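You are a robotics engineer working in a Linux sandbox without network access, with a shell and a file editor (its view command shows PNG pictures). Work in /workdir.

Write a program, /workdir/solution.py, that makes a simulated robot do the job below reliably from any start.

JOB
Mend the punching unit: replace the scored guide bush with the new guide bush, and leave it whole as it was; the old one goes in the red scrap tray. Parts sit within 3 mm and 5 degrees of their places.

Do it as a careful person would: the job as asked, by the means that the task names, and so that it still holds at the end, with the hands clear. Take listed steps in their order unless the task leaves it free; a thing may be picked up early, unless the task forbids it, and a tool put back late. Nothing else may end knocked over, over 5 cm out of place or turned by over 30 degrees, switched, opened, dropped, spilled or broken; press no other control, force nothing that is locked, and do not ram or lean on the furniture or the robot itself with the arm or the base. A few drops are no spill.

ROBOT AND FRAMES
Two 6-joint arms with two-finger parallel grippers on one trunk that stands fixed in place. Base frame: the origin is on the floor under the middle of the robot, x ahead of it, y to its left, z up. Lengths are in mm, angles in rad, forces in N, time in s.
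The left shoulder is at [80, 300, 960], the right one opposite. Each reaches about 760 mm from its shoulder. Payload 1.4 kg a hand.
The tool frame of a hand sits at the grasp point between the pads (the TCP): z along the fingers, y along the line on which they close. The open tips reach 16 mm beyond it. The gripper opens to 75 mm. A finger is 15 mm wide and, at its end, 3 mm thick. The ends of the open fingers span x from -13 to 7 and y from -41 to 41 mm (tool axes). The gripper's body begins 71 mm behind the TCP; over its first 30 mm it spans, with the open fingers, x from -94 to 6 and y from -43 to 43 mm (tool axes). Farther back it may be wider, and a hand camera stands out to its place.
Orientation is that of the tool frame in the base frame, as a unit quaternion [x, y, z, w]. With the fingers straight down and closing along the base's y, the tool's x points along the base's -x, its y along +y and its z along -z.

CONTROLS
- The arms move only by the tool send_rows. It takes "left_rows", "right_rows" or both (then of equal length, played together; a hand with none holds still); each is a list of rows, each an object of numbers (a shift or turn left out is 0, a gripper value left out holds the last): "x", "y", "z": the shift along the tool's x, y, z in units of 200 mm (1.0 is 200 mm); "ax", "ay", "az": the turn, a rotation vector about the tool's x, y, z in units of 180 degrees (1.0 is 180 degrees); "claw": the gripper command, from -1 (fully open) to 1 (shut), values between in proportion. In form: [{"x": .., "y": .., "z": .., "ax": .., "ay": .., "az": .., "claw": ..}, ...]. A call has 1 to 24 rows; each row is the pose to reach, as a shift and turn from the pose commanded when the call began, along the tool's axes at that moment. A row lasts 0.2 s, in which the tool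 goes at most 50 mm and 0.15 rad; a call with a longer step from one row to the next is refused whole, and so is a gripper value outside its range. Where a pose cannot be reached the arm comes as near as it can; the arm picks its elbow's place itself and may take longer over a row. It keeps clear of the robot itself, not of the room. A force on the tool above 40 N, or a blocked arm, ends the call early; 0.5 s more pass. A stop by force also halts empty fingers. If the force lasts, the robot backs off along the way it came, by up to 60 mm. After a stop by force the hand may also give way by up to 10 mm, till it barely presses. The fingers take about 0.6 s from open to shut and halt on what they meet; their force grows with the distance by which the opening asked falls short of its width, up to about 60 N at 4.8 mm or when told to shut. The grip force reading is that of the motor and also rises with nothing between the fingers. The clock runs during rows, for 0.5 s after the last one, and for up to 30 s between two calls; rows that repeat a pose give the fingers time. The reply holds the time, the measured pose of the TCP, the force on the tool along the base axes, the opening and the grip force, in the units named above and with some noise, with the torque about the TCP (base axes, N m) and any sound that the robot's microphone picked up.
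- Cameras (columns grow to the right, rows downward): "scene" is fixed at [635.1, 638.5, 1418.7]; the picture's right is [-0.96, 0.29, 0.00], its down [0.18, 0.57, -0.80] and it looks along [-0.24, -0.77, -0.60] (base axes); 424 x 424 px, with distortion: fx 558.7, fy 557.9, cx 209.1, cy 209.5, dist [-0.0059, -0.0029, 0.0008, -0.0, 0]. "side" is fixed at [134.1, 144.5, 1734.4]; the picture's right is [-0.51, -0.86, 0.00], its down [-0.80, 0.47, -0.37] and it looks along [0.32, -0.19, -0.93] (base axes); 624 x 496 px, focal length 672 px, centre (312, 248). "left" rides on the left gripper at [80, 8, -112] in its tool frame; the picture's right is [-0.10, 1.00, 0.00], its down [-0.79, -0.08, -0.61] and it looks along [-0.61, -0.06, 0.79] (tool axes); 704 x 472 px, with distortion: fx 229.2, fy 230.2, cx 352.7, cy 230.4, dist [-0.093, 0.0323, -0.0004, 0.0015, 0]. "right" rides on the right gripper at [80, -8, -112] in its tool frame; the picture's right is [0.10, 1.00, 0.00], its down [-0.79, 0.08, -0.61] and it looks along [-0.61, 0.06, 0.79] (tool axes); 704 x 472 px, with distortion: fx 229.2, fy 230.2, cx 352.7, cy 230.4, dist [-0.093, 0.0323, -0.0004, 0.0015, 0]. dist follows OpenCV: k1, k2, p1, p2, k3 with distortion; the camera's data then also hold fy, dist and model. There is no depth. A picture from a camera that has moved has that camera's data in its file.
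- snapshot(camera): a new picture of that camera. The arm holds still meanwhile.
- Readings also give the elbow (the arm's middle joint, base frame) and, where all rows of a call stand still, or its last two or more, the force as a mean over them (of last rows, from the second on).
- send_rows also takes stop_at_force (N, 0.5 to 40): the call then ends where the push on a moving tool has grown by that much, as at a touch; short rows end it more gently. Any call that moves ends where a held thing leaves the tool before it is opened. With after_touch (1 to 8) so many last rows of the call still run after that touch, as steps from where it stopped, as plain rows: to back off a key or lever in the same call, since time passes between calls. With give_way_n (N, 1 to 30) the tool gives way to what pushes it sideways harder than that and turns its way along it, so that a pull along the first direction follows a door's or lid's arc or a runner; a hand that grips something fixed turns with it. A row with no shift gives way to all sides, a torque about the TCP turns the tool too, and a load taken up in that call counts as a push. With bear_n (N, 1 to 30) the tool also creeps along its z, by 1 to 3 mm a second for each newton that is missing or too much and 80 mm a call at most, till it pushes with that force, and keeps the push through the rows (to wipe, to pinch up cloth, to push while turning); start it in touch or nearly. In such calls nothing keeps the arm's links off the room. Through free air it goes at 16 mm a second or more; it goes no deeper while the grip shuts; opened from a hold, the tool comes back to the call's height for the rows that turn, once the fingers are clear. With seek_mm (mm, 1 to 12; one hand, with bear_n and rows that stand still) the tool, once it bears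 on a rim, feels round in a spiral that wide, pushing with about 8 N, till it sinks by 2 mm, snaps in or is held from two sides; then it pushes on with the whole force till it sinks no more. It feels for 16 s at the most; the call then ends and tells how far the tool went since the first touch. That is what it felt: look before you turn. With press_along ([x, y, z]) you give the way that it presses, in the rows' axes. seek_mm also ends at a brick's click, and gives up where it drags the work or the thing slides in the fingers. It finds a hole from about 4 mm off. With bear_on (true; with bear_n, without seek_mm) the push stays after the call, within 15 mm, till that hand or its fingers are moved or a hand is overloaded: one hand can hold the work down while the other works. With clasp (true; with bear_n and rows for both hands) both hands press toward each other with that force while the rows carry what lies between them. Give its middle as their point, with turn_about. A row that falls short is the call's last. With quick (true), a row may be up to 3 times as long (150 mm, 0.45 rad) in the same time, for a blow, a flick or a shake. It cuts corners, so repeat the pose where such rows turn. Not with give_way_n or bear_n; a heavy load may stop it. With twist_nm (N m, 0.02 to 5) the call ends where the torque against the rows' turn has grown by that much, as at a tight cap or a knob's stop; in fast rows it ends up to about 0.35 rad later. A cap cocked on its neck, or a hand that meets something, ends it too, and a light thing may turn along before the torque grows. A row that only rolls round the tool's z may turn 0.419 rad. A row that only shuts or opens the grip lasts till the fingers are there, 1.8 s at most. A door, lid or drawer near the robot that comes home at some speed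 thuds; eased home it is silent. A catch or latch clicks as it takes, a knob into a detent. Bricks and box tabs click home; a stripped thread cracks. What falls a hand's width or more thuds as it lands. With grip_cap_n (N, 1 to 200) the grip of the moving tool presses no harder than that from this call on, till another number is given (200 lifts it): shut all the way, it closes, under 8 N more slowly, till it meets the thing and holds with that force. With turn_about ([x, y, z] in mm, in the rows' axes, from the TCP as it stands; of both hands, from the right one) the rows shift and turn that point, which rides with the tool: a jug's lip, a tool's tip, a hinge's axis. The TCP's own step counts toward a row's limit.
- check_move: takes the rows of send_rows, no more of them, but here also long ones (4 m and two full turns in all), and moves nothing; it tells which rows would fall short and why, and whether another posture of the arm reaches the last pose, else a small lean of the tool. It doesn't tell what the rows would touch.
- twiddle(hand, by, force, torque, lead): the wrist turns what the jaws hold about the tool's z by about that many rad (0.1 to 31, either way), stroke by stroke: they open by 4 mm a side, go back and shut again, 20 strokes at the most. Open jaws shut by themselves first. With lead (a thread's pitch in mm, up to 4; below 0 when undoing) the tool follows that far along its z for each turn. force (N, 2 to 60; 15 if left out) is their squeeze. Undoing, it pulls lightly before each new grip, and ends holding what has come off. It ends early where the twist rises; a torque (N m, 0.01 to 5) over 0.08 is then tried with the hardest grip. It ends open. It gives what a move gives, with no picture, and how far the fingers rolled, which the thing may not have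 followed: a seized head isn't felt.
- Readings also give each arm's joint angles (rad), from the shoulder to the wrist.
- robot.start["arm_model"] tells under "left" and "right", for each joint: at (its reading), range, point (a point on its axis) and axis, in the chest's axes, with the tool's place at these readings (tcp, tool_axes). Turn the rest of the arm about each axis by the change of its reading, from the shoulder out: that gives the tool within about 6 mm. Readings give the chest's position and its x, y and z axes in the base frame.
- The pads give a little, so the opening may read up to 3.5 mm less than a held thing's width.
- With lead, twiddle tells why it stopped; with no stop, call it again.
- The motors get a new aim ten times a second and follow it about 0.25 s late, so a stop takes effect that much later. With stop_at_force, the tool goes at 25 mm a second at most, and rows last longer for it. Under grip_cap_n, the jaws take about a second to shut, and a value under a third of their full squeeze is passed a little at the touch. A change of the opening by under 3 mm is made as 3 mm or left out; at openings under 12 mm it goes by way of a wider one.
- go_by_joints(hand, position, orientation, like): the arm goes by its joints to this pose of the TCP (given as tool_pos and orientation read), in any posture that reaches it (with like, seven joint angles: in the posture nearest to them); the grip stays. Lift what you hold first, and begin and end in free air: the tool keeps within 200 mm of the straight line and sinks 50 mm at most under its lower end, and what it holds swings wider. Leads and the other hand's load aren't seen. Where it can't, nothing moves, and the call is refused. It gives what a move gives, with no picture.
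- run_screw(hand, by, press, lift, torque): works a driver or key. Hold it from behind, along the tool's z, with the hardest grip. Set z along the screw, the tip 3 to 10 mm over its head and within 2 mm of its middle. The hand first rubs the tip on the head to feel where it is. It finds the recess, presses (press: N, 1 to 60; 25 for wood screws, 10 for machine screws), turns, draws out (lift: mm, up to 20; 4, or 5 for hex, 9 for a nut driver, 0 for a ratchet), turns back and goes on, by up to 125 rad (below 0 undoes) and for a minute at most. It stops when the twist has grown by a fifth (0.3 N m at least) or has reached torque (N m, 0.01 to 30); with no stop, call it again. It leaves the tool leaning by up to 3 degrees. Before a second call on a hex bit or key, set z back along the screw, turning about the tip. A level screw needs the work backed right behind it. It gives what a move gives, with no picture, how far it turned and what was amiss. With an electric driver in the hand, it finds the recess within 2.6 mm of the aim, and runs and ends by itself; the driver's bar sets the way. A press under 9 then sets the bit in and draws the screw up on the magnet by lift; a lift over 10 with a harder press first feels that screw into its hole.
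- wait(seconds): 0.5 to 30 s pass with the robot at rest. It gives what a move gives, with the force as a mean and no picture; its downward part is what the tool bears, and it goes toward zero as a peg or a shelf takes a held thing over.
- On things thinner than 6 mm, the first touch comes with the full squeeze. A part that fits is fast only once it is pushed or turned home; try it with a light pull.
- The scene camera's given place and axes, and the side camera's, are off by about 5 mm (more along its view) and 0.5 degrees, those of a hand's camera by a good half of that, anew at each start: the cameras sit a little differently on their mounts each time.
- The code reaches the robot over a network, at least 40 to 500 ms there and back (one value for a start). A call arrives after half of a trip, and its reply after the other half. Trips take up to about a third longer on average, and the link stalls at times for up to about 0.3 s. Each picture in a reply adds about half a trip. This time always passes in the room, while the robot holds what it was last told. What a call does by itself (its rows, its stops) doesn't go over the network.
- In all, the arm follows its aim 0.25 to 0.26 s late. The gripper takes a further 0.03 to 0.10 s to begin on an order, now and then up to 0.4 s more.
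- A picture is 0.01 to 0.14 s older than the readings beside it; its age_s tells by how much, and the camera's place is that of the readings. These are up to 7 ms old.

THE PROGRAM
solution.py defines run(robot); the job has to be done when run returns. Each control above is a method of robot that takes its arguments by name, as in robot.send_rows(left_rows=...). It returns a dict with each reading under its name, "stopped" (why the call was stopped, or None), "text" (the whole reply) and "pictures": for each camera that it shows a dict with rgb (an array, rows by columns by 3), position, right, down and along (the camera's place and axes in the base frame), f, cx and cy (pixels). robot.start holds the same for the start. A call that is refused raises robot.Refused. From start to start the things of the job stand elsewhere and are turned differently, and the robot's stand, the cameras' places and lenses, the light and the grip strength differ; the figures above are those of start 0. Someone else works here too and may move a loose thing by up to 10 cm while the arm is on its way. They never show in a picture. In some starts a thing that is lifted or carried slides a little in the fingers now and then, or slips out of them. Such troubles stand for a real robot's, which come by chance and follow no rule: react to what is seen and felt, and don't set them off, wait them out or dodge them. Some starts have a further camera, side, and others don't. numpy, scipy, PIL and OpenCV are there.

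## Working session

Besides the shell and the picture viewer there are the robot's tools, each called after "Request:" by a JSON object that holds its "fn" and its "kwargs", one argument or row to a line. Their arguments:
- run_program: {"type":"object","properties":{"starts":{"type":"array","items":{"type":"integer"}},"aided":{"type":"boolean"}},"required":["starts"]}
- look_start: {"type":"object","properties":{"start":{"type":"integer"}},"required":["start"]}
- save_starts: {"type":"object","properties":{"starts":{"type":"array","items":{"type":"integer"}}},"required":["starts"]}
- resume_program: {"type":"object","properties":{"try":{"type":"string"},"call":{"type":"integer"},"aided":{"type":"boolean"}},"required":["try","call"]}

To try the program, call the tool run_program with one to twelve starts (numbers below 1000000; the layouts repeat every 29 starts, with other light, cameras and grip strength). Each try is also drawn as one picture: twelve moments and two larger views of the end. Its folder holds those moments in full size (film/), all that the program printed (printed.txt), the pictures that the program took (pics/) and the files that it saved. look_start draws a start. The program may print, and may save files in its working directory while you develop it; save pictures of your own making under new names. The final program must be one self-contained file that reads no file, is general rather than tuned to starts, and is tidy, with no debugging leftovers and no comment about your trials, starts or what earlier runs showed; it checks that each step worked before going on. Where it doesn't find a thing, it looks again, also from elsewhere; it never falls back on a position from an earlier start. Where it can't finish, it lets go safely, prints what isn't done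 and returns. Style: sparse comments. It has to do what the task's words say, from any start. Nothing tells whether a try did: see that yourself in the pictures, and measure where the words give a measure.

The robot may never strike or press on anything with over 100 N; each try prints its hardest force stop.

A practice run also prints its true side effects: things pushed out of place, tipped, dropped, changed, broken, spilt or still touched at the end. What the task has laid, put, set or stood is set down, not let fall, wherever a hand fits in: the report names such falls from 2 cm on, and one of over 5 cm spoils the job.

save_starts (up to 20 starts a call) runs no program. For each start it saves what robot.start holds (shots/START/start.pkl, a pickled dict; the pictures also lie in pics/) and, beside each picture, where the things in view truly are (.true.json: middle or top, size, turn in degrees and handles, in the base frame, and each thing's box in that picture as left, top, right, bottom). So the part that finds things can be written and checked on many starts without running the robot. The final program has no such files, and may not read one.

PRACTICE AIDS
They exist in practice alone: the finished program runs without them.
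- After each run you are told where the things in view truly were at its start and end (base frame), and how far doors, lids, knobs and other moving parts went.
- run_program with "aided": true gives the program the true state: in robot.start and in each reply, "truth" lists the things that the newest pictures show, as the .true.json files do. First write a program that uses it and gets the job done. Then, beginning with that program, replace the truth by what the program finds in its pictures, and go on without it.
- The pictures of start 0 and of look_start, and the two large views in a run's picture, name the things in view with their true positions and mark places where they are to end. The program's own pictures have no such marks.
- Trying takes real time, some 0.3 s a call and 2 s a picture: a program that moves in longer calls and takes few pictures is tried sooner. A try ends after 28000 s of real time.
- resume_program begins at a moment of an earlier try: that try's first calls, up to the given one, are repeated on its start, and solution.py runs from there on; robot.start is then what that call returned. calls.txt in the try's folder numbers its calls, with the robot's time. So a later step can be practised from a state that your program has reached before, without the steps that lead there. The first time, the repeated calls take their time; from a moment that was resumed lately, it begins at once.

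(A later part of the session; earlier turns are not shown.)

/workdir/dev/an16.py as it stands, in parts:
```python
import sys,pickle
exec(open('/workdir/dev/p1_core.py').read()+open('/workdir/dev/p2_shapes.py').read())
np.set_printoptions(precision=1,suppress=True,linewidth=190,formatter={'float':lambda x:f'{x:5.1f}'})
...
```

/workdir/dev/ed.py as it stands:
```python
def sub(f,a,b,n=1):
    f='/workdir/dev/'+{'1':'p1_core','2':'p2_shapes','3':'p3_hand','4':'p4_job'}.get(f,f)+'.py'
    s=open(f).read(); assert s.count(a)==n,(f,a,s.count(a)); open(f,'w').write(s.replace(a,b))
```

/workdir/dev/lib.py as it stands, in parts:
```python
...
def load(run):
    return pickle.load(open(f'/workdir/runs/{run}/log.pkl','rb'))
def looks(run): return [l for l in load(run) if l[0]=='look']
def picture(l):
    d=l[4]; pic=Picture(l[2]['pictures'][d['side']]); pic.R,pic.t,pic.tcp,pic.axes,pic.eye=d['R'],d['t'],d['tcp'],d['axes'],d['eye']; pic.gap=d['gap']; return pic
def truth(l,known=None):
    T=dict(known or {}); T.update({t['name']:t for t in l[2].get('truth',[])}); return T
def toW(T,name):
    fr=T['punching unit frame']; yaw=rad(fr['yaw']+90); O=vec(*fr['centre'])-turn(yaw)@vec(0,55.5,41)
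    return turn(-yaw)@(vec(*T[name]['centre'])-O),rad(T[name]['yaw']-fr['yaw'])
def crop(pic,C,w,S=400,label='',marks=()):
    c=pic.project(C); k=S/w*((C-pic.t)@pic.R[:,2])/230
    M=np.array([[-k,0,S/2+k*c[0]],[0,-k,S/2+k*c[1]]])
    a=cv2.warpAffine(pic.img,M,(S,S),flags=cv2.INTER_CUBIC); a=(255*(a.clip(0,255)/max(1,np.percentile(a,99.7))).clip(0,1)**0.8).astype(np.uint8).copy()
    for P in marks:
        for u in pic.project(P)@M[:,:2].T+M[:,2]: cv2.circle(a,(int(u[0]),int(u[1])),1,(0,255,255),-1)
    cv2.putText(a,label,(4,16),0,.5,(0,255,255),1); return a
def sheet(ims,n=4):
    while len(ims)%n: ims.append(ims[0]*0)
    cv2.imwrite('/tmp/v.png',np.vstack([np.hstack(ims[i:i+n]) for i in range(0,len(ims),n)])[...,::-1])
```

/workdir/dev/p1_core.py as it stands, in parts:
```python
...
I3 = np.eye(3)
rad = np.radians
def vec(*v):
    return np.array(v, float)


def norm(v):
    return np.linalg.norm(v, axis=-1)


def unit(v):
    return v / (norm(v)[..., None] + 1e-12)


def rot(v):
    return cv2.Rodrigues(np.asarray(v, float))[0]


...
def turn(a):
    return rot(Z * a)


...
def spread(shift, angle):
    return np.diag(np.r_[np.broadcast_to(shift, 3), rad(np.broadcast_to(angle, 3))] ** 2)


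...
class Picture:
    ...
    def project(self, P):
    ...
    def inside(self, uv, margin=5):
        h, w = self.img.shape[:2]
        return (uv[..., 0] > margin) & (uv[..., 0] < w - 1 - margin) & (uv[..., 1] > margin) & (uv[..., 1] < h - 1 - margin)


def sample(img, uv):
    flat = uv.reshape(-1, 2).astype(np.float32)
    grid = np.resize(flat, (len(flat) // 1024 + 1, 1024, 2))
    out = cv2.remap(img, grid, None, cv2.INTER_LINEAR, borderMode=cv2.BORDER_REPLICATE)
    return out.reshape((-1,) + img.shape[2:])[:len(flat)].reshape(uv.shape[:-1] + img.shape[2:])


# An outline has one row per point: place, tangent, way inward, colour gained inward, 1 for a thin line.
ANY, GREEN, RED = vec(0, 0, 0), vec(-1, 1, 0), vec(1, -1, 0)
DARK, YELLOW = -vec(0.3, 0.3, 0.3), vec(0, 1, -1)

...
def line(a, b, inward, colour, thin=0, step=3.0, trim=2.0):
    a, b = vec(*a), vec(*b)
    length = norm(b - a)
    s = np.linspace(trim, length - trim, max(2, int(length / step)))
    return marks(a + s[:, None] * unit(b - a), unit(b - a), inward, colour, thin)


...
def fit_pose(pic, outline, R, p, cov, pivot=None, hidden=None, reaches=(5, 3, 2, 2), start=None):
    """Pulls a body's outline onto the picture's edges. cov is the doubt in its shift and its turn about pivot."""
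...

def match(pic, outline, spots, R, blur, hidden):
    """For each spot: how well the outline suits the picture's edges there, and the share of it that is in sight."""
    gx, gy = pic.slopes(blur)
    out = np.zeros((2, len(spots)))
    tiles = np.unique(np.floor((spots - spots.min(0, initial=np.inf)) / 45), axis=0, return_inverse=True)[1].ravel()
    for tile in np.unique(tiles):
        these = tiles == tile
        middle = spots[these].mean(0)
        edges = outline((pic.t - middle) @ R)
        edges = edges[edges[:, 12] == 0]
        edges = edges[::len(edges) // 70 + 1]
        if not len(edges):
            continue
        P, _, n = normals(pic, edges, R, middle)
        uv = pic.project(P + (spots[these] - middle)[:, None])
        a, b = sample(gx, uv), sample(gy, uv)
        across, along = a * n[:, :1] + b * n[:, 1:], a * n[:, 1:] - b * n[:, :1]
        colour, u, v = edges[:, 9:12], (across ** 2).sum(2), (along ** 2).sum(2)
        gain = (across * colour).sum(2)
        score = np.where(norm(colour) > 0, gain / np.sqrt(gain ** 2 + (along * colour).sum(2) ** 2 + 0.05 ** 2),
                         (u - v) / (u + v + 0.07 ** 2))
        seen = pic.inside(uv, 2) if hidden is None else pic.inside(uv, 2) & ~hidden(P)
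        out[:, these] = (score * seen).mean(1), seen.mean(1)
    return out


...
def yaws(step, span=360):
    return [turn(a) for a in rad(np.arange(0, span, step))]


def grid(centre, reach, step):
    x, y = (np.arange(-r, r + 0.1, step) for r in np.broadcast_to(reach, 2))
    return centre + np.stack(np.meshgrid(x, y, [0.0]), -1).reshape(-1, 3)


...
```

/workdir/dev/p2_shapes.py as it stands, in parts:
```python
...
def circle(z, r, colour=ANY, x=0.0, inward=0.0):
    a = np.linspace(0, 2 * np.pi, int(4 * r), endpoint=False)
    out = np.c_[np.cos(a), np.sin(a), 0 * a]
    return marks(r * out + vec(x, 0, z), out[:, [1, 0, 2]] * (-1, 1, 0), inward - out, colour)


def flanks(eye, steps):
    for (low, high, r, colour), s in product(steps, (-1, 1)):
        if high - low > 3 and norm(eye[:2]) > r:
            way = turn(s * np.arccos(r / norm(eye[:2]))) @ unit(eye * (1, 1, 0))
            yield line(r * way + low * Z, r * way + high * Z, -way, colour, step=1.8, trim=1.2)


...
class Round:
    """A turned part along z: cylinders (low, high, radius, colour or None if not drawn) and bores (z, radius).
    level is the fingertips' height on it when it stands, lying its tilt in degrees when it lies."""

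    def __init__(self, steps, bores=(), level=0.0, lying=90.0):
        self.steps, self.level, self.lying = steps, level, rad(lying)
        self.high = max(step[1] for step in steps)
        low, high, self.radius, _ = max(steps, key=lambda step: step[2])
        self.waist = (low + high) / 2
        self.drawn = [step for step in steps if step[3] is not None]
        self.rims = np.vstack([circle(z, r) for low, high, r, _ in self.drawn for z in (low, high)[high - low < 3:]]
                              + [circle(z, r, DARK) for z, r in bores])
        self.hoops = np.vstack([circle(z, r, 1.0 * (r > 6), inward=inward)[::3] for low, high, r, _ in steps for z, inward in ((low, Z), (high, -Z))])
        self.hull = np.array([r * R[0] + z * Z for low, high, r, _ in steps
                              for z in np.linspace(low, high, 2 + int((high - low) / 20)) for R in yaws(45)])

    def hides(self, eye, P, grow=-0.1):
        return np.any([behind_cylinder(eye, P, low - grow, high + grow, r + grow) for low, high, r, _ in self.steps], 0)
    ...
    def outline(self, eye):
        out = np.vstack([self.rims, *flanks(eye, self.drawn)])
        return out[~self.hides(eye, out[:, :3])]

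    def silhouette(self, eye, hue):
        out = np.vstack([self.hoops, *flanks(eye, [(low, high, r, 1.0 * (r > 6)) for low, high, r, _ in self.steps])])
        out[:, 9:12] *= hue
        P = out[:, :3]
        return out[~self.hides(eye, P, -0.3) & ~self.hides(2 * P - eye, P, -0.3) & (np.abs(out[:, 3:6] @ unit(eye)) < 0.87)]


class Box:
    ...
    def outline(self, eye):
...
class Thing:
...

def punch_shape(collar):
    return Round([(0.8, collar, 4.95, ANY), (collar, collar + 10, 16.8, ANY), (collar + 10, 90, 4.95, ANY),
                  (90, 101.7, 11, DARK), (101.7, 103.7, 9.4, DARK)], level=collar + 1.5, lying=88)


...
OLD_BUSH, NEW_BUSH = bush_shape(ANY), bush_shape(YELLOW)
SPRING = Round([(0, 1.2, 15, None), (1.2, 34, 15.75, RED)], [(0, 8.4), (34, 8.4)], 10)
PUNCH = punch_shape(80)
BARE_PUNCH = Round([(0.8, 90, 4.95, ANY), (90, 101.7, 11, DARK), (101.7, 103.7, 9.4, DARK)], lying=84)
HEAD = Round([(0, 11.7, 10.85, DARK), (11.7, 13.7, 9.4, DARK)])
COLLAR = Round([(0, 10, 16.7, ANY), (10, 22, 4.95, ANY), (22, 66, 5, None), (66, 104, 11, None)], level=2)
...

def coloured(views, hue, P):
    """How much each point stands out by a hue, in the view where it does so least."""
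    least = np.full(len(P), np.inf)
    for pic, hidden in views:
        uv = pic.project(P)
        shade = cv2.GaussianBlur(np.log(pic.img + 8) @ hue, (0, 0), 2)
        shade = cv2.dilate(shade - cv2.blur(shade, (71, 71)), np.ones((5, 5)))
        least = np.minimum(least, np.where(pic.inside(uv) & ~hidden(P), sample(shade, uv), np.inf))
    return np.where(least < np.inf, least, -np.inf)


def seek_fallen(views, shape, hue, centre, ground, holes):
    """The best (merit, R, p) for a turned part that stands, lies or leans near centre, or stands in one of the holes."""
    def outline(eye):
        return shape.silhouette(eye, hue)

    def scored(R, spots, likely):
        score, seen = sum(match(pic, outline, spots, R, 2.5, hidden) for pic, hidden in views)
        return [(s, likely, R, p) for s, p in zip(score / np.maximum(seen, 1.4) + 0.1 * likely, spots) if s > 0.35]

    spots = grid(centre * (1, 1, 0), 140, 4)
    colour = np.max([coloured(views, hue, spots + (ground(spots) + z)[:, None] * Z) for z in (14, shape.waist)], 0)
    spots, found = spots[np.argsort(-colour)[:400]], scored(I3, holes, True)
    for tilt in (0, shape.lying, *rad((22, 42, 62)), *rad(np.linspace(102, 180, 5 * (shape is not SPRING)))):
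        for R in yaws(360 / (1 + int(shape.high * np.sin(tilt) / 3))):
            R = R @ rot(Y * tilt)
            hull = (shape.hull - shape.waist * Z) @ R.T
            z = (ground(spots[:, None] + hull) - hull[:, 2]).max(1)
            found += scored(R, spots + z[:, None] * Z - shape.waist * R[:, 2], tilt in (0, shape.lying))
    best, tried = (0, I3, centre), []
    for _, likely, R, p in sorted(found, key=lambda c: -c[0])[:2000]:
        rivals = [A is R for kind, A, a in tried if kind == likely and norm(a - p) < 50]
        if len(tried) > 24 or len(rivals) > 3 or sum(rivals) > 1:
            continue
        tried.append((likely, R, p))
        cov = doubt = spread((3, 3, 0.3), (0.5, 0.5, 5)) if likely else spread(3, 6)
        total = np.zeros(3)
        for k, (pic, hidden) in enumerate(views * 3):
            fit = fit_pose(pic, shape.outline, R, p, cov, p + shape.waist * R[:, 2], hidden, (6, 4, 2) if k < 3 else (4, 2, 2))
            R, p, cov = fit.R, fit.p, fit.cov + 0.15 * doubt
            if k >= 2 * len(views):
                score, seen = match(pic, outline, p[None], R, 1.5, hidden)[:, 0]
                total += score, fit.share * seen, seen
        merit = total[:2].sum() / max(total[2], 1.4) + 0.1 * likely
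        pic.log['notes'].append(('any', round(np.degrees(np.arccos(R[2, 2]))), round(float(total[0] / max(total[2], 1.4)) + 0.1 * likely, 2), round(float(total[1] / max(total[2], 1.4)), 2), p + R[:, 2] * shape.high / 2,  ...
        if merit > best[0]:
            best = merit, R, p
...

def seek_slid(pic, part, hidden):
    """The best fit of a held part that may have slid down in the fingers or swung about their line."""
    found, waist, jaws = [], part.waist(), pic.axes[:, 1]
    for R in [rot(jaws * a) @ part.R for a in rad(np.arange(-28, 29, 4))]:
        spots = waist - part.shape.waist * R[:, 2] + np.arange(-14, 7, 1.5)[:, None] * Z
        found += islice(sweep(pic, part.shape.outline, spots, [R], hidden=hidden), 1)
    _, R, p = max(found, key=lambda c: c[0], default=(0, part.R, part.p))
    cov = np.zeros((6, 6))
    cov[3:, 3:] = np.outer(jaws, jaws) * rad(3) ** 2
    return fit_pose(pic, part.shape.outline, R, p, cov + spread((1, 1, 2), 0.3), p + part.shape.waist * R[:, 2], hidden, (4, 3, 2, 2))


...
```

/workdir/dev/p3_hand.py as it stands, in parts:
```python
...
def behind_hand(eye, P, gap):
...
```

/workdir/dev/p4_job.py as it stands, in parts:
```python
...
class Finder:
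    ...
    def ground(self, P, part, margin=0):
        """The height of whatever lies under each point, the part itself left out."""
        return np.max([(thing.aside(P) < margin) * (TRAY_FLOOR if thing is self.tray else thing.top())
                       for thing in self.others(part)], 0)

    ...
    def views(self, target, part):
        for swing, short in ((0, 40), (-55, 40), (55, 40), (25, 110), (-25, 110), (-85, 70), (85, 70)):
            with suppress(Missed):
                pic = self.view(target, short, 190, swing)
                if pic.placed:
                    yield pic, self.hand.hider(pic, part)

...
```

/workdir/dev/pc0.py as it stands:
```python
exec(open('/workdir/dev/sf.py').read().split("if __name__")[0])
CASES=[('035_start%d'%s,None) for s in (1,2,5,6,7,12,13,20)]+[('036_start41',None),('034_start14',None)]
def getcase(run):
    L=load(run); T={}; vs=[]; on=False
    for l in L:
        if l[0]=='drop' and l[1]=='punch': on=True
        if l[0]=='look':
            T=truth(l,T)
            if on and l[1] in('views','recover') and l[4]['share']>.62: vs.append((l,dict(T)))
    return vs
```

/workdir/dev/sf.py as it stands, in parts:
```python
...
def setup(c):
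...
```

```bash
cd /workdir && cat > /tmp/e1.py <<'EOF'
exec(open('/workdir/dev/ed.py').read())
sub('1','''ANY, GREEN, RED = vec(0, 0, 0), vec(-1, 1, 0), vec(1, -1, 0)
DARK, YELLOW = -vec(0.3, 0.3, 0.3), vec(0, 1, -1)''','''ANY, GREEN, RED = vec(0, 0, 0), vec(-1, 1, 0), vec(1, -1, 0)
STEEL, DARK, YELLOW, GREY = vec(0, 0, 0), -vec(0.3, 0.3, 0.3), vec(0, 1, -1), vec(-0.6, 0, 0.9)''')
sub('1','''def match(pic, outline, spots, R, blur, hidden):''','''def match(pic, outline, spots, R, blur, hidden, tile=45):''')
sub('1','''initial=np.inf)) / 45), axis=0, return_inverse=True)[1].ravel()
    for tile in np.unique(tiles):
        these = tiles == tile
''','''initial=np.inf)) / tile), axis=0, return_inverse=True)[1].ravel()
    for k in np.unique(tiles):
        these = tiles == k
''')
sub('2','''def flanks(eye, steps):
    for (low, high, r, colour), s in product(steps, (-1, 1)):
        if high - low > 3 and norm(eye[:2]) > r:
            way = turn(s * np.arccos(r / norm(eye[:2]))) @ unit(eye * (1, 1, 0))
            yield line(r * way + low * Z, r * way + high * Z, -way, colour, step=1.8, trim=1.2)''','''def flanks(eye, steps, sparse=1.8):
    for (low, high, r, colour), s in product(steps, (-1, 1)):
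        if high - low > 3 and norm(eye[:2]) > r:
            way = turn(s * np.arccos(r / norm(eye[:2]))) @ unit(eye * (1, 1, 0))
            yield line(r * way + low * Z, r * way + high * Z, -way, colour, step=1.8 if r > 6 else sparse, trim=1.2)''')
sub('2','''    level is the fingertips' height on it when it stands, lying its tilt in degrees when it lies."""

    def __init__(self, steps, bores=(), level=0.0, lying=90.0):
        self.steps, self.level, self.lying = steps, level, rad(lying)
        self.high = max(step[1] for step in steps)
        low, high, self.radius, _ = max(steps, key=lambda step: step[2])
        self.waist = (low + high) / 2
''','''    level is the fingertips' height on it when it stands; lying and leans are its tilts in degrees when it has fallen."""

    def __init__(self, steps, bores=(), level=0.0, lying=90.0, leans=(22, 42, 62, 102, 122, 141, 160, 180)):
        self.steps, self.level, self.lying, self.leans = steps, level, rad(lying), rad(leans)
        self.high = max(step[1] for step in steps)
        low, high, self.radius, _ = max(steps, key=lambda step: step[2])
        self.waist = (low + high) / 2
        self.tinted = [(low, high, r, float(colour is not STEEL)) for low, high, r, colour in steps]
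        self.core = np.mean(max(self.tinted, key=lambda step: step[2] * step[3])[:2])
''')
sub('2','''        self.hoops = np.vstack([circle(z, r, 1.0 * (r > 6), inward=inward)[::3] for low, high, r, _ in steps for z, inward in ((low, Z), (high, -Z))])''',
'''        self.hoops = np.vstack([circle(z, r, tinted, inward=inward)[::3] for low, high, r, tinted in self.tinted
                                for z, inward in ((low, Z), (high, -Z))])''')
sub('2','''*flanks(eye, [(low, high, r, 1.0 * (r > 6)) for low, high, r, _ in self.steps])])''','''*flanks(eye, self.tinted, 4.5)])''')
sub('2','''def punch_shape(collar):
    return Round([(0.8, collar, 4.95, ANY), (collar, collar + 10, 16.8, ANY), (collar + 10, 90, 4.95, ANY),
                  (90, 101.7, 11, DARK), (101.7, 103.7, 9.4, DARK)], level=collar + 1.5, lying=88)
''','''def punch_shape(collar, **rests):
    return Round([(0.8, collar, 4.95, STEEL), (collar, collar + 10, 16.8, STEEL), (collar + 10, 90, 4.95, STEEL),
                  (90, 101.7, 11, DARK), (101.7, 103.7, 9.4, DARK)], level=collar + 1.5, **rests)
''')
sub('2','''[(0, 8.4), (34, 8.4)], 10)
PUNCH = punch_shape(80)
BARE_PUNCH = Round([(0.8, 90, 4.95, ANY), (90, 101.7, 11, DARK), (101.7, 103.7, 9.4, DARK)], lying=84)
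''','''[(0, 8.4), (34, 8.4)], 10, leans=(22, 42, 62))
PUNCH, STANDING_PUNCH = punch_shape(80, lying=82), punch_shape(0.8, lying=0, leans=(10,))
BARE_PUNCH = Round([(0.8, 90, 4.95, STEEL), (90, 101.7, 11, DARK), (101.7, 103.7, 9.4, DARK)], level=91, lying=86)
RING = Round([(0, 10, 16.7, ANY)], [(10, 5.8)], lying=0, leans=())
''')
sub('2','''for z in (14, shape.waist)], 0)''','''for z in (min(14, shape.high), shape.core)], 0)''')
sub('2','''    for tilt in (0, shape.lying, *rad((22, 42, 62)), *rad(np.linspace(102, 180, 5 * (shape is not SPRING)))):''','''    for tilt in {0, shape.lying, *shape.leans}:''')
sub('2','''            hull = (shape.hull - shape.waist * Z) @ R.T
            z = (ground(spots[:, None] + hull) - hull[:, 2]).max(1)
            found += scored(R, spots + z[:, None] * Z - shape.waist * R[:, 2], tilt in (0, shape.lying))''','''            hull = (shape.hull - shape.core * Z) @ R.T
            z = (ground(spots[:, None] + hull) - hull[:, 2]).max(1)
            found += scored(R, spots + z[:, None] * Z - shape.core * R[:, 2], tilt in (0, shape.lying))''')
sub('2','''fit = fit_pose(pic, shape.outline, R, p, cov, p + shape.waist * R[:, 2], hidden, (6, 4, 2)''','''fit = fit_pose(pic, shape.outline, R, p, cov, p + shape.core * R[:, 2], hidden, (6, 4, 2)''')
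EOF
python3 /tmp/e1.py && cat > dev/pc.py <<'EOF'
exec(open('/workdir/dev/pc0.py').read())
import cProfile
for run in sys.argv[1:]:
    vs=getcase(run); out=[]
    for gi,g in enumerate((vs[:3],vs[3:6])):
        if not g: continue
        c=dict(vs=[v[0] for v in g],part='punch'); F,part,views,target=setup(c); T=g[-1][1]
        holes=np.vstack([part.home+np.arange(0,56,2)[:,None]*Z,grid(F.block.p+6*Z,104,3)])
        for name in ('STANDING_PUNCH','PUNCH','BARE_PUNCH'):
            t=time.time(); m,R,p=seek_fallen(views,globals()[name],part.hue,target,lambda P:F.ground(P,part,-2),holes)
            out.append((m,R,p,c,T,name))
            print(run,gi,name[:4],round(m,2),p,round(np.degrees(np.arccos(R[2,2]))),'err',p+52*R[:,2]-toW(T,'headed punch')[0],T['headed punch'].get('tilt'),round(time.time()-t),flush=True)
        if max(o[0] for o in out)>1.55: break
    pickle.dump(out,open(f'/tmp/pc_{run}.pkl','wb'))
EOF
export OMP_NUM_THREADS=1 OPENBLAS_NUM_THREADS=1
(python3 dev/pc.py 035_start6 035_start7 035_start20 > /tmp/a.txt 2>&1 &) ; timeout 560 python3 dev/pc.py 035_start12 035_start13 034_start14 > /tmp/b.txt 2>&1; cat /tmp/a.txt /tmp/b.txt
```

```text
035_start6 0 STAN 0.86 [-1.3 -9.6 94.1] 2 err [ 27.  203.5 134.1] 82 7
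035_start6 0 PUNC 1.3 [ -40.7 -257.9    4.7] 82 err [ 3.2  2.5 -0.1] 82 59
035_start6 0 BARE 1.45 [ 67.9 -89.1   5.4] 86 err [93.1 70.6 -3.3] 82 50
035_start6 1 STAN 0.85 [-65.4 -82.1   6. ] 1 err [-37.6 129.9  46. ] 82 9
035_start6 1 PUNC 1.15 [ 64.3 -94.8   6.9] 83 err [87.5 65.3  1.3] 82 71
035_start6 1 BARE 1.31 [ 64.5 -93.5   6.5] 87 err [89.6 66.1 -2.5] 82 69
035_start7 0 STAN 1.23 [  1.  -41.3  -1. ] 10 err [ 0.3  3.1 -1.8] 8 9
035_start7 0 PUNC 1.02 [ 172.  -231.9   26.2] 59 err [ 134.5 -152.9    1.1] 8 91
035_start7 0 BARE 1.19 [ -1.  -57.3  -0.9] 1 err [-1.5 -3.8 -0.9] 8 76
035_start7 1 STAN 1.42 [  2.1 -44.3  -1.7] 8 err [ 0.9  2.3 -2.1] 8 10
035_start7 1 PUNC 1.04 [ 163.  -196.9   -6.5] 39 err [ 129.1 -141.6  -18.3] 8 70
035_start12 0 STAN 0.94 [  9.6 -63.5   6.7] 21 err [ 0.2 -4.9  4.1] 14 6
035_start12 0 PUNC 0.8 [ 96.7 -99.    5.9] 83 err [ 99.5  -9.6 -38.4] 14 67
035_start12 0 BARE 1.36 [ 12.7 -26.7   0.4] 1 err [ 1.6 12.7  1.4] 14 54
035_start12 1 STAN 1.53 [  9.4 -47.1  -1.8] 11 err [ 1.1  2.5 -1.8] 14 8
035_start12 1 PUNC 1.03 [ 175.3 -223.8  -11.9] 32 err [ 138.4 -178.2  -18.8] 14 56
035_start12 1 BARE 1.11 [  97.3 -149.1    5. ] 86 err [ 82.9 -57.9 -42.3] 14 59
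035_start13 0 STAN 1.36 [  2.2 -50.8   3. ] 10 err [0.7 1.6 2.2] 11 8
035_start13 0 PUNC 0.81 [-6.9 -4.5  6.2] 1 err [-12.9  40.5   6.2] 11 80
035_start13 0 BARE 1.23 [  6.1 -38.   -0.7] 3 err [ 2.6  7.8 -0.8] 11 65
035_start13 1 STAN 1.37 [  0.2 -51.8   0.9] 12 err [ 1.3  0.7 -0.2] 11 11
035_start13 1 PUNC 0.9 [146.7 -13.1   6.8] 82 err [114.6 -13.  -38.3] 11 86
```

```bash
sleep 200; cd /workdir; pkill -f dev/pc.py; tail -n +12 /tmp/a.txt; ls /tmp/pc_*; python3 - <<'EOF'
exec(open('/workdir/dev/pc0.py').read())
ims=[]
for run,i in (('035_start6',1),('035_start6',2),('035_start12',3),('035_start12',0)):
    m,R,p,c,T,name=pickle.load(open(f'/tmp/pc_{run}.pkl','rb'))[i]; F,part,views,target=setup(c); sh=globals()[name]
    for pic,h in views:
        E=sh.outline((pic.t-p)@R); P=E[:,:3]@R.T+p
        fit=fit_pose(pic,sh.outline,R,p,spread(.1,.1),None,h,(2,)); s,seen=match(pic,lambda e:sh.silhouette(e,DARK),p[None],R,1.5,h)[:,0]
        col=coloured([(pic,h)],DARK,(p+96*R[:,2])[None])[0]
        ims.append(crop(pic,p+52*R[:,2],150,330,f'{run[4:]} s{s:.2f} seen{seen:.2f} sh{fit.share:.2f} c{col:.2f}',[P[~h(P)][::2]]))
sheet(ims,3)
EOF
```

```text
035_start7 1 BARE 1.08 [102.5  68.7   7.1] 86 err [103.1  70.4 -41.6] 8 67
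035_start20 0 STAN 0.81 [ 26.3 -47.9  -2.2] 11 err [  0.4 234.2  40.7] 86 7
035_start20 0 PUNC 1.09 [ 168.8 -242.4    5.5] 45 err [124.   58.5  34.1] 86 61
035_start20 0 BARE 1.08 [101.5  52.6   4.8] 86 err [ 91.5 276.    0.7] 86 51
035_start20 1 STAN 0.86 [ -59.1 -173.2   46.4] 6 err [-80.5  96.1  90. ] 86 9
/tmp/pc_035_start12.pkl
/tmp/pc_035_start6.pkl
/tmp/pc_035_start7.pkl
```

View /tmp/v.png

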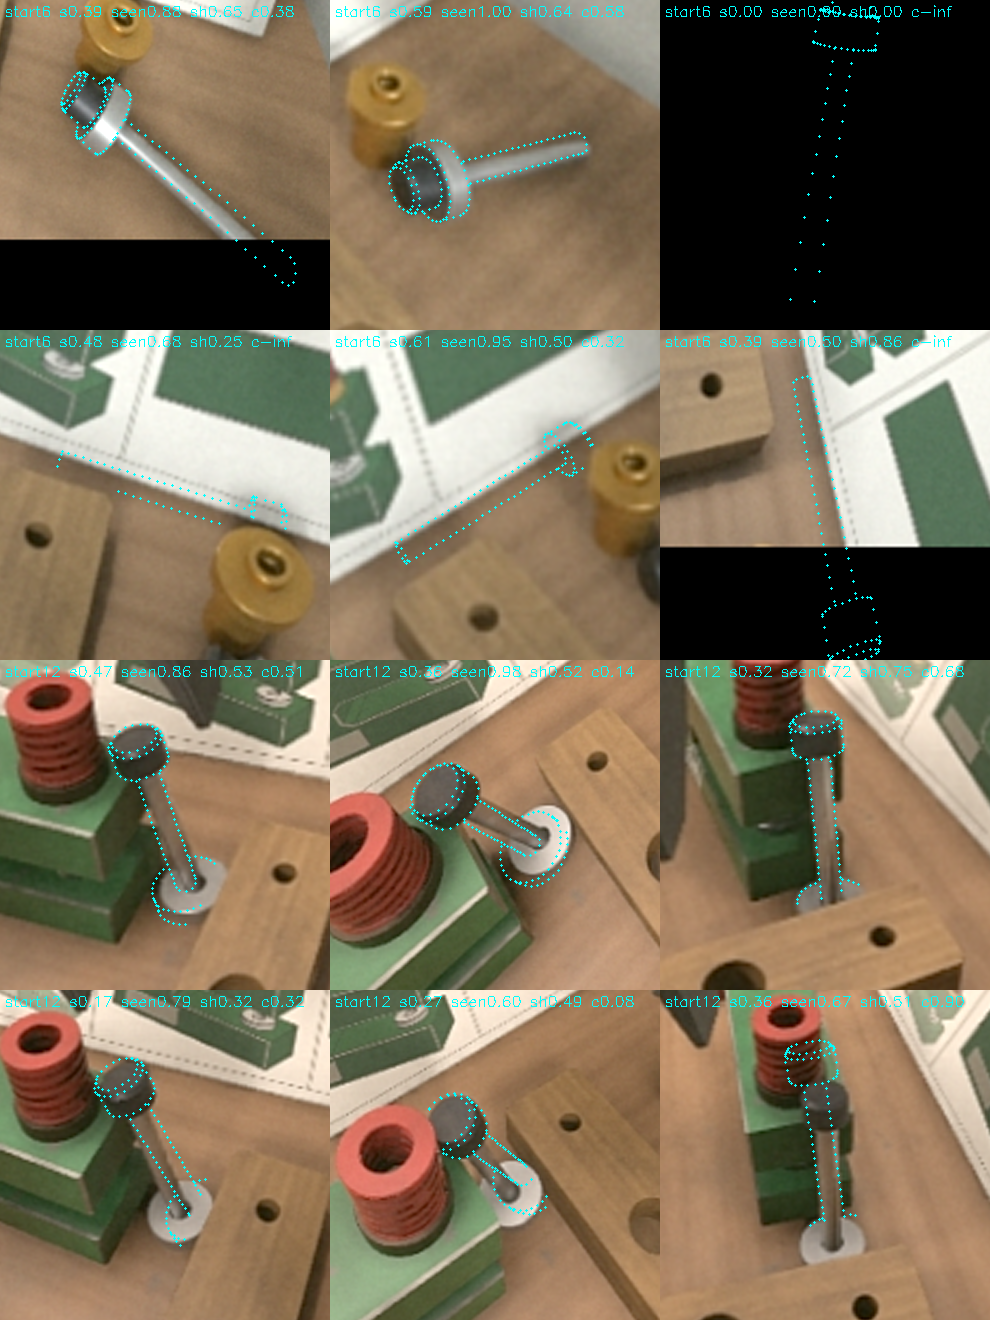

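```bash
cd /workdir && cat > /tmp/e2.py <<'EOF'
exec(open('/workdir/dev/ed.py').read())
sub('1','vec(0, 1, -1), vec(-0.6, 0, 0.9)','vec(0, 1, -1), vec(-0.25, -0.75, 1)')
sub('2','''        out[:, 9:12] *= hue
''','''        out[:, 9:12] = np.where(out[:, 9:12], hue, GREY)
''')
sub('2','''        self.core = np.mean(max(self.tinted, key=lambda step: step[2] * step[3])[:2])
''','')
s=open('/workdir/dev/p2_shapes.py').read()
a=s.index('def coloured('); b=s.index('def seek_slid(')
s=s[:a]+'''def coloured(views, hue, P, grow=5):
    """How much each point stands out by a hue in each view; NaN where it is out of sight."""
    out = []
    for pic, hidden in views:
        uv = pic.project(P)
        shade = cv2.GaussianBlur(np.log(pic.img + 8) @ hue, (0, 0), 2)
        shade = cv2.dilate(shade - cv2.blur(shade, (71, 71)), np.ones((grow, grow)))
        out.append(np.where(pic.inside(uv) & ~hidden(P), sample(shade, uv), np.nan))
    return np.array(out)


def resting_poses(views, shape, hue, centre, ground, holes):
    """Rough (likely, R, p), best first, for a turned part that stands, lies or leans near centre, or stands in one of the holes."""
    def scored(R, spots, likely):
        score, seen = sum(match(pic, lambda eye: shape.silhouette(eye, hue), spots, R, 2.5, hidden) for pic, hidden in views)
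        return [(s, likely, R, p) for s, p in zip(score / np.maximum(seen, 1.4) + 0.1 * likely, spots) if s > 0.35]

    spots = grid(centre * (1, 1, 0), 140, 4)
    colour = np.fmax(*(np.fmin.reduce(coloured(views, hue, spots + (ground(spots) + z)[:, None] * Z))
                       for z in (min(14, shape.high), shape.waist)))
    spots, found = spots[np.argsort(-colour)[:400]], scored(I3, holes, True)
    for tilt in {0, shape.lying, *shape.leans}:
        for R in yaws(360 / (1 + int(shape.high * np.sin(tilt) / 3))):
            R = R @ rot(Y * tilt)
            hull = (shape.hull - shape.waist * Z) @ R.T
            z = (ground(spots[:, None] + hull) - hull[:, 2]).max(1)
            found += scored(R, spots + z[:, None] * Z - shape.waist * R[:, 2], tilt in (0, shape.lying))
    return [c[1:] for c in sorted(found, key=lambda c: -c[0])[:2000]]


def punch_poses(views, centre):
    """Rough poses of the punch: its head is a dark spot from all sides, and a grey bar runs from it."""
    spots = (grid(centre * (1, 1, 0), 140, 3) + np.arange(11, 205, 3)[:, None, None] * Z).reshape(-1, 3)
    dark = np.nansum(np.minimum(coloured(views, DARK + GREY, spots, 1), 1), 0)
    turns = [R @ rot(Y * tilt) for tilt in rad(np.arange(0, 130, 2.5)) for R in yaws(2.5 / (np.sin(tilt) + 0.007))]
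    axes, found = np.array(turns)[:, :, 2], []
    for _ in range(20):
        head = spots[dark.argmax()]
        bars = head - np.arange(25, 96, 7)[:, None, None] * axes
        grey = np.nansum(np.minimum(coloured(views, GREY, bars.reshape(-1, 3), 1), 0.25), 0).reshape(len(bars), -1).mean(0)
        k = np.argmax(grey * (bars[-1, :, 2] > -4))
        found.append((grey[k] * dark.max(), False, turns[k], head - BARE_PUNCH.waist * axes[k]))
        dark[norm(spots - head) < 14] = 0
    return [c[1:] for c in sorted(found, key=lambda c: -c[0])]


def best_pose(views, shape, hue, poses):
    """The best (merit, R, p) that the rough poses lead to in all views together."""
    best, tried = (0, I3, None), []
    for likely, R, p in poses:
        rivals = [A is R for kind, A, a in tried if kind == likely and norm(a - p) < 50]
        if len(tried) > 24 or len(rivals) > 3 or sum(rivals) > 1:
            continue
        tried.append((likely, R, p))
        cov = doubt = spread((3, 3, 0.3), (0.5, 0.5, 5)) if likely else spread(3, 6)
        total = np.zeros(3)
        for k, (pic, hidden) in enumerate(views * 3):
            fit = fit_pose(pic, shape.outline, R, p, cov, p + shape.waist * R[:, 2], hidden, (6, 4, 2) if k < 3 else (4, 2, 2))
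            R, p, cov = fit.R, fit.p, fit.cov + 0.15 * doubt
            if k >= 2 * len(views):
                score, seen = match(pic, lambda eye: shape.silhouette(eye, hue), p[None], R, 1.5, hidden)[:, 0]
                total += score, fit.share * seen, seen
        merit = total[:2].sum() / max(total[2], 1.4) + 0.1 * likely
        pic.log['notes'].append(('any', round(np.degrees(np.arccos(R[2, 2]))), round(float(total[0] / max(total[2], 1.4)) + 0.1 * likely, 2), round(float(total[1] / max(total[2], 1.4)), 2), p + R[:, 2] * shape.high / 2, 0))  #D
        if merit > best[0]:
            best = merit, R, p
    return best


'''+s[b:]
open('/workdir/dev/p2_shapes.py','w').write(s)
sub('2','''PUNCH, STANDING_PUNCH = punch_shape(80, lying=82), punch_shape(0.8, lying=0, leans=(10,))''','PUNCH = punch_shape(80)')
sub('2','punch_shape(collar, **rests)','punch_shape(collar)')
sub('2','level=collar + 1.5, **rests)','level=collar + 1.5, lying=82)')
EOF
python3 /tmp/e2.py && cat > dev/pc.py <<'EOF'
exec(open('/workdir/dev/pc0.py').read())
out={}
for run,_ in CASES:
    vs=getcase(run)
    for gi,g in enumerate((vs[:3],vs[3:6])):
        if not g: continue
        c=dict(vs=[v[0] for v in g],part='punch'); F,part,views,target=setup(c); T=g[-1][1]; tr=toW(T,'headed punch')[0]
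        t=time.time(); poses=punch_poses(views,target); m,R,p=best_pose(views,BARE_PUNCH,DARK+GREY,poses)
        N=[n for v in views for n in v[0].log['notes'] if n[0]=='any']
        b=lambda N: max([(round(n[2]+n[3],2),n[2],n[3]) for n in N],default='')
        out[run,gi]=(m,R,p,c,T)
        print(run[2:],gi,int(np.abs(tr-target)[:2].max()),'rank',[i for i,(_,A,a) in enumerate(poses) if norm(a+52*A[:,2]-tr)<9][:2],round(m,2),round(np.degrees(np.arccos(R[2,2]))),T['headed punch'].get('tilt'),'err',(p+52*R[:,2]-tr).round(),'good',b([n for n in N if norm(n[4]-tr)<8]),'bad',b([n for n in N if norm(n[4]-tr)>=8]),round(time.time()-t),flush=True)
pickle.dump(out,open('/tmp/pc.pkl','wb'))
EOF
timeout 570 python3 dev/pc.py
```

```text
5_start1 0 49 rank [] 1.35 5 5 err [ 2. -0. -1.] good (1.35, 0.52, 0.83) bad (0.8, 0.47, 0.33) 25
5_start1 1 151 rank [] 0.99 69 5 err [ 22.   6. -68.] good  bad (0.99, 0.55, 0.44) 25
5_start2 0 32 rank [] 0.95 47 2 err [ 9. 27. 18.] good  bad (0.95, 0.52, 0.43) 26
5_start2 1 157 rank [] 0.81 98 2 err [  58.  -94. -132.] good  bad (0.81, 0.36, 0.45) 25
5_start5 0 46 rank [] 1.56 57 0 err [22. 30. 19.] good  bad (1.55, 0.88, 0.67) 28
5_start5 1 149 rank [] 0.86 74 0 err [-42. -51. -73.] good  bad (0.86, 0.5, 0.36) 28
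5_start6 0 152 rank [2] 1.09 75 82 err [ 7.  1. -5.] good  bad (1.08, 0.62, 0.46) 27
5_start6 1 61 rank [0, 1] 1.31 85 82 err [-1.  4.  5.] good (1.32, 0.74, 0.58) bad (0.74, 0.28, 0.46) 26
5_start7 0 11 rank [0, 2] 1.27 9 8 err [-0.  2. -2.] good (1.27, 0.61, 0.66) bad (0.82, 0.33, 0.49) 28
5_start7 1 102 rank [0] 1.27 12 8 err [-4.  3. -1.] good (1.27, 0.62, 0.65) bad (1.01, 0.54, 0.47) 28
5_start12 0 41 rank [0, 2] 1.25 14 14 err [1. 0. 1.] good (1.26, 0.53, 0.73) bad (0.76, 0.27, 0.49) 28
5_start12 1 103 rank [1, 3] 1.42 14 14 err [ 0. -0. -1.] good (1.42, 0.61, 0.81) bad (1.08, 0.59, 0.49) 28
5_start13 0 20 rank [0, 1] 1.22 11 11 err [1. 1. 0.] good (1.23, 0.55, 0.68) bad (0.91, 0.47, 0.44) 28
5_start13 1 100 rank [] 1.08 43 11 err [29. 20. 16.] good  bad (1.08, 0.62, 0.46) 28
5_start20 0 220 rank [] 1.04 31 86 err [ -2. 243.  43.] good  bad (1.03, 0.52, 0.51) 27
5_start20 1 128 rank [2] 1.41 86 86 err [-1.  7.  5.] good  bad (1.42, 0.84, 0.58) 26
6_start41 0 0 rank [] 1.03 137 0 err [-11. -29.  77.] good  bad (1.03, 0.62, 0.41) 23
4_start14 0 166 rank [0, 2] 1.5 85 86 err [ 3.  3. -2.] good (1.5, 0.93, 0.57) bad (1.29, 0.74, 0.55) 24
```

```bash
cd /workdir && ls -la dev/p?_*.py /tmp/pc.pkl && pgrep -fa pc.py; grep -n "def resting_poses" -A48 dev/p2_shapes.py | head -60
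```

```text
-rw-r--r-- 1 agent agent 54298759 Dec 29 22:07 /tmp/pc.pkl
-rw-r--r-- 1 agent agent    11131 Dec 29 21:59 dev/p1_core.py
-rw-r--r-- 1 agent agent    18447 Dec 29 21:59 dev/p2_shapes.py
-rw-r--r-- 1 agent agent    17249 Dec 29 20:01 dev/p3_hand.py
-rw-r--r-- 1 agent agent    32995 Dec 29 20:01 dev/p4_job.py
274:def resting_poses(views, shape, hue, centre, ground, holes):
275-    """Rough (likely, R, p), best first, for a turned part that stands, lies or leans near centre, or stands in one of the holes."""
276-    def scored(R, spots, likely):
277-        score, seen = sum(match(pic, lambda eye: shape.silhouette(eye, hue), spots, R, 2.5, hidden) for pic, hidden in views)
278-        return [(s, likely, R, p) for s, p in zip(score / np.maximum(seen, 1.4) + 0.1 * likely, spots) if s > 0.35]
279-
280-    spots = grid(centre * (1, 1, 0), 140, 4)
281-    colour = np.fmax(*(np.fmin.reduce(coloured(views, hue, spots + (ground(spots) + z)[:, None] * Z))
282-                       for z in (min(14, shape.high), shape.waist)))
283-    spots, found = spots[np.argsort(-colour)[:400]], scored(I3, holes, True)
284-    for tilt in {0, shape.lying, *shape.leans}:
285-        for R in yaws(360 / (1 + int(shape.high * np.sin(tilt) / 3))):
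286-            R = R @ rot(Y * tilt)
287-            hull = (shape.hull - shape.waist * Z) @ R.T
288-            z = (ground(spots[:, None] + hull) - hull[:, 2]).max(1)
289-            found += scored(R, spots + z[:, None] * Z - shape.waist * R[:, 2], tilt in (0, shape.lying))
290-    return [c[1:] for c in sorted(found, key=lambda c: -c[0])[:2000]]
291-
292-
293-def punch_poses(views, centre):
294-    """Rough poses of the punch: its head is a dark spot from all sides, and a grey bar runs from it."""
295-    spots = (grid(centre * (1, 1, 0), 140, 3) + np.arange(11, 205, 3)[:, None, None] * Z).reshape(-1, 3)
296-    dark = np.nansum(np.minimum(coloured(views, DARK + GREY, spots, 1), 1), 0)
297-    turns = [R @ rot(Y * tilt) for tilt in rad(np.arange(0, 130, 2.5)) for R in yaws(2.5 / (np.sin(tilt) + 0.007))]
298-    axes, found = np.array(turns)[:, :, 2], []
299-    for _ in range(20):
300-        head = spots[dark.argmax()]
301-        bars = head - np.arange(25, 96, 7)[:, None, None] * axes
302-        grey = np.nansum(np.minimum(coloured(views, GREY, bars.reshape(-1, 3), 1), 0.25), 0).reshape(len(bars), -1).mean(0)
303-        k = np.argmax(grey * (bars[-1, :, 2] > -4))
304-        found.append((grey[k] * dark.max(), False, turns[k], head - BARE_PUNCH.waist * axes[k]))
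305-        dark[norm(spots - head) < 14] = 0
306-    return [c[1:] for c in sorted(found, key=lambda c: -c[0])]
307-
308-
309-def best_pose(views, shape, hue, poses):
310-    """The best (merit, R, p) that the rough poses lead to in all views together."""
311-    best, tried = (0, I3, None), []
312-    for likely, R, p in poses:
313-        rivals = [A is R for kind, A, a in tried if kind == likely and norm(a - p) < 50]
314-        if len(tried) > 24 or len(rivals) > 3 or sum(rivals) > 1:
315-            continue
316-        tried.append((likely, R, p))
317-        cov = doubt = spread((3, 3, 0.3), (0.5, 0.5, 5)) if likely else spread(3, 6)
318-        total = np.zeros(3)
319-        for k, (pic, hidden) in enumerate(views * 3):
320-            fit = fit_pose(pic, shape.outline, R, p, cov, p + shape.waist * R[:, 2], hidden, (6, 4, 2) if k < 3 else (4, 2, 2))
321-            R, p, cov = fit.R, fit.p, fit.cov + 0.15 * doubt
322-            if k >= 2 * len(views):
```

```bash
cd /workdir && cat > /tmp/e3.py <<'EOF'
exec(open('/workdir/dev/ed.py').read())
s=open('/workdir/dev/p2_shapes.py').read()
a=s.index('def resting_poses('); b=s.index('        rivals = [A is R')
s=s[:a]+'''def rated(views, shape, hue, R, spots, likely):
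    score, seen = sum(match(pic, lambda eye: shape.silhouette(eye, hue), spots, R, 2.5, hidden) for pic, hidden in views)
    return [(s, likely, R, p) for s, p in zip(score / np.maximum(seen, 1.4) + 0.1 * likely, spots) if s > 0.35]


def resting_poses(views, shape, hue, centre, ground):
    """Rough poses of a part that stands, lies or leans on the ground."""
    spots = grid(centre, 140, 4)
    colour = np.fmax(*(np.fmin.reduce(coloured(views, hue, spots + (ground(spots) + z)[:, None] * Z))
                       for z in (min(14, shape.high), shape.waist)))
    spots = spots[np.argsort(-colour)[:400]]
    for tilt in {0, shape.lying, *shape.leans}:
        for R in yaws(360 / (1 + int(shape.high * np.sin(tilt) / 3))):
            R = R @ rot(Y * tilt)
            hull = (shape.hull - shape.waist * Z) @ R.T
            z = (ground(spots[:, None] + hull) - hull[:, 2]).max(1)
            yield from rated(views, shape, hue, R, spots + z[:, None] * Z - shape.waist * R[:, 2], tilt in (0, shape.lying))


def punch_poses(views, hue, centre):
    """Rough poses of the punch: its head is a dark spot from all sides, and a grey bar runs from it."""
    spots = (grid(centre, 140, 3) + np.arange(11, 205, 3)[:, None, None] * Z).reshape(-1, 3)
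    dark = np.nansum(np.minimum(coloured(views, hue, spots, 1), 1), 0)
    turns = [R @ rot(Y * tilt) for tilt in rad(np.arange(0, 130, 2.5)) for R in yaws(2.5 / (np.sin(tilt) + 0.007))]
    axes = np.array(turns)[:, :, 2]
    for _ in range(20):
        head = spots[dark.argmax()]
        bars = head - np.arange(25, 96, 7)[:, None, None] * axes
        grey = np.minimum(coloured(views, GREY, bars.reshape(-1, 3), 1), 0.25)
        grey = np.nan_to_num(grey, nan=0.05).reshape(-1, len(axes)).mean(0) * (bars[-1, :, 2] > -4)
        k = grey.argmax()
        yield grey[k] * dark.max(), False, turns[k], head - BARE_PUNCH.waist * axes[k]
        dark[norm(spots - head) < 14] = 0


def seek_fallen(views, shape, hue, centre, ground, holes):
    """The best (merit, R, p) for a turned part that lies near centre in any way, or stands in one of the holes."""
    found = rated(views, shape, hue, I3, holes, True)
    found += punch_poses(views, hue, centre) if shape is BARE_PUNCH else resting_poses(views, shape, hue, centre, ground)
    best, tried = (0, I3, centre), []
    for _, likely, R, p in sorted(found, key=lambda c: -c[0])[:2000]:
'''+s[b:]
a=s.index('def seek_slid(')
s=s[:a]+'''def seek_collar(views, R, p):
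    """How far from the punch's tip its collar is seen, or None."""
    spots = p + np.arange(81)[:, None] * R[:, 2]
    score, seen = sum(match(pic, lambda eye: RING.silhouette(eye, GREY), spots, R, 2, hidden, 4) for pic, hidden in views)
    score /= np.maximum(seen, 1.2)
    views[-1][0].log['notes'].append(('collar', round(score.max(), 2), score.argmax(), round(float(np.max(score[np.abs(np.arange(81) - score.argmax()) > 12])), 2)))  #D
    return score.argmax() if score.max() > 0.4 else None


'''+s[a:]
open('/workdir/dev/p2_shapes.py','w').write(s)
EOF
python3 /tmp/e3.py && cat > dev/pc.py <<'EOF'
exec(open('/workdir/dev/pc0.py').read())
out={}
for run,_ in CASES[int(sys.argv[1])::2]:
    vs=getcase(run)
    for gi,g in enumerate((vs[:3],vs[3:6])):
        if not g: continue
        c=dict(vs=[v[0] for v in g],part='punch'); F,part,views,target=setup(c); T=g[-1][1]; tr=toW(T,'headed punch')[0]
        t=time.time(); m,R,p=seek_fallen(views,BARE_PUNCH,DARK+GREY,target,None,part.home+np.arange(0,56,2)[:,None]*Z)
        N=[n for v in views for n in v[0].log['notes'] if n[0]=='any']
        b=lambda N: max([(round(n[2]+n[3],2),n[2],n[3]) for n in N],default='')
        out[run,gi]=(m,R,p,c,T); seek_collar(views,R,p); ct=(toW(T,'spring collar')[0]-p)
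        print(run[2:],gi,int(np.abs(tr-target)[:2].max()),round(m,2),round(np.degrees(np.arccos(R[2,2]))),T['headed punch'].get('tilt'),'err',(p+52*R[:,2]-tr).round(),'good',b([n for n in N if norm(n[4]-tr)<9]),'bad',b([n for n in N if norm(n[4]-tr)>=9]),views[-1][0].log['notes'][-1][1:],round(ct@R[:,2]-5) if norm(np.cross(ct,R[:,2]))<12 else None,flush=True)
pickle.dump(out,open('/tmp/pc%s.pkl'%sys.argv[1],'wb'))
EOF
export OMP_NUM_THREADS=1 OPENBLAS_NUM_THREADS=1
python3 dev/pc.py 0 > /tmp/a.txt 2>&1 & timeout 560 python3 dev/pc.py 1 > /tmp/b.txt 2>&1; wait; cat /tmp/a.txt /tmp/b.txt
```

```text
5_start1 0 49 1.46 5 5 err [ 2. -0. -1.] good (1.46, 0.62, 0.84) bad (0.84, 0.5, 0.34) (np.float64(0.67), np.int64(29), 0.15) 28
5_start1 1 151 1.19 4 5 err [ 2.  0. -2.] good (1.19, 0.38, 0.81) bad (1.01, 0.55, 0.46) (np.float64(0.62), np.int64(29), 0.14) 29
5_start5 0 46 1.91 1 0 err [ 2. -0. -1.] good (1.9, 1.07, 0.83) bad (1.55, 0.88, 0.67) (np.float64(0.57), np.int64(80), 0.0) 81
5_start5 1 149 0.91 56 0 err [-48. -55. -89.] good  bad (0.91, 0.51, 0.4) (np.float64(0.2), np.int64(32), 0.13) None
5_start7 0 11 1.27 9 8 err [-0.  2. -2.] good (1.27, 0.61, 0.66) bad (0.82, 0.33, 0.49) (np.float64(0.67), np.int64(8), 0.56) 2
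5_start7 1 102 1.27 12 8 err [-4.  3. -1.] good (1.27, 0.62, 0.65) bad (1.09, 0.64, 0.45) (np.float64(0.5), np.int64(20), 0.34) 2
5_start13 0 20 1.2 10 11 err [1. 1. 3.] good (1.2, 0.55, 0.65) bad (0.87, 0.33, 0.54) (np.float64(0.88), np.int64(1), 0.61) -3
5_start13 1 100 1.19 32 11 err [-42. -31. -55.] good  bad (1.19, 0.79, 0.4) (np.float64(0.0), np.int64(14), 0.0) None
6_start41 0 0 1.93 0 0 err [ 1. -1. -1.] good (1.93, 1.08, 0.85) bad (1.03, 0.62, 0.41) (np.float64(0.73), np.int64(80), 0.05) 81
5_start2 0 32 1.57 2 2 err [ 1. -2. -1.] good (1.56, 0.71, 0.85) bad (0.95, 0.45, 0.5) (np.float64(0.78), np.int64(29), 0.47) 28
5_start2 1 157 0.88 1 2 err [ 1.  1. -1.] good (0.89, 0.32, 0.57) bad (0.8, 0.39, 0.41) (np.float64(0.57), np.int64(24), 0.19) 28
5_start6 0 152 1.09 75 82 err [ 7.  1. -5.] good (1.08, 0.62, 0.46) bad (1.06, 0.59, 0.47) (np.float64(0.7), np.int64(79), 0.28) 78
5_start6 1 61 1.31 85 82 err [-1.  4.  5.] good (1.32, 0.74, 0.58) bad (0.77, 0.46, 0.31) (np.float64(0.66), np.int64(80), 0.17) 76
5_start12 0 41 1.25 14 14 err [1. 0. 1.] good (1.26, 0.53, 0.73) bad (0.76, 0.27, 0.49) (np.float64(0.79), np.int64(0), 0.48) 1
5_start12 1 103 1.43 14 14 err [ 0.  0. -1.] good (1.43, 0.61, 0.82) bad (1.15, 0.65, 0.5) (np.float64(0.92), np.int64(4), 0.54) 3
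5_start20 0 220 1.04 31 86 err [ -2. 243.  43.] good  bad (1.03, 0.52, 0.51) (np.float64(0.16), np.int64(28), 0.1) -2
5_start20 1 128 1.41 86 86 err [-1.  7.  5.] good (1.42, 0.84, 0.58) bad (1.22, 0.74, 0.48) (np.float64(0.24), np.int64(80), 0.15) None
4_start14 0 166 1.5 85 86 err [ 3.  3. -2.] good (1.5, 0.93, 0.57) bad (1.29, 0.74, 0.55) (np.float64(0.24), np.int64(80), 0.21) None
```

```bash
cd /workdir && cat > /tmp/h.py <<'EOF'
exec(open('/workdir/dev/lib.py').read())
import os
for run in sorted(os.listdir('/workdir/runs')):
    if run[:3] not in('030','031','034','036','028','029'): continue
    L=looks(run); T={}; dz=[]
    for l in L:
        d=l[4]; T=truth(l,T)
        if l[1] in('close_in','grasp') and d['share']<.62 and d['held'] is None:
            R,p=d['things']['new bush']; pic=picture(l)
            if p is None or R[2,2]<.99 or norm((p-pic.tcp)[:2])>25: continue
            h=lambda P:behind_hand(pic.eye,(P-pic.tcp)@pic.axes,pic.gap)
            f0=fit_pose(pic,NEW_BUSH.outline,R,p,spread((4,4,.01),(.01,.01,3)),None,h,(4,3,2,2))
            f=fit_pose(pic,NEW_BUSH.outline,R,f0.p,spread(5,(.01,.01,3)),None,h,(4,3,2,2))
            dz.append(f'{f.p[2]-p[2]:.1f}({f0.share:.2f}>{f.share:.2f})')
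        elif dz and d['held']=='new bush' and d['share']>.8 and 'guide bush' in truth(l):
            R,p=d['things']['new bush']; print(run,*dz[-3:],'held err',p+27.5*R[:,2]-toW(T,'guide bush')[0]); dz=[]
    if dz: print(run,*dz[-3:],'no hold')
EOF
python3 /tmp/h.py
```

```text
036_start31 -2.9(0.77>0.82) -2.9(0.53>0.75) -1.9(0.49>0.72) held err [3.2 0.2 7.1]
```

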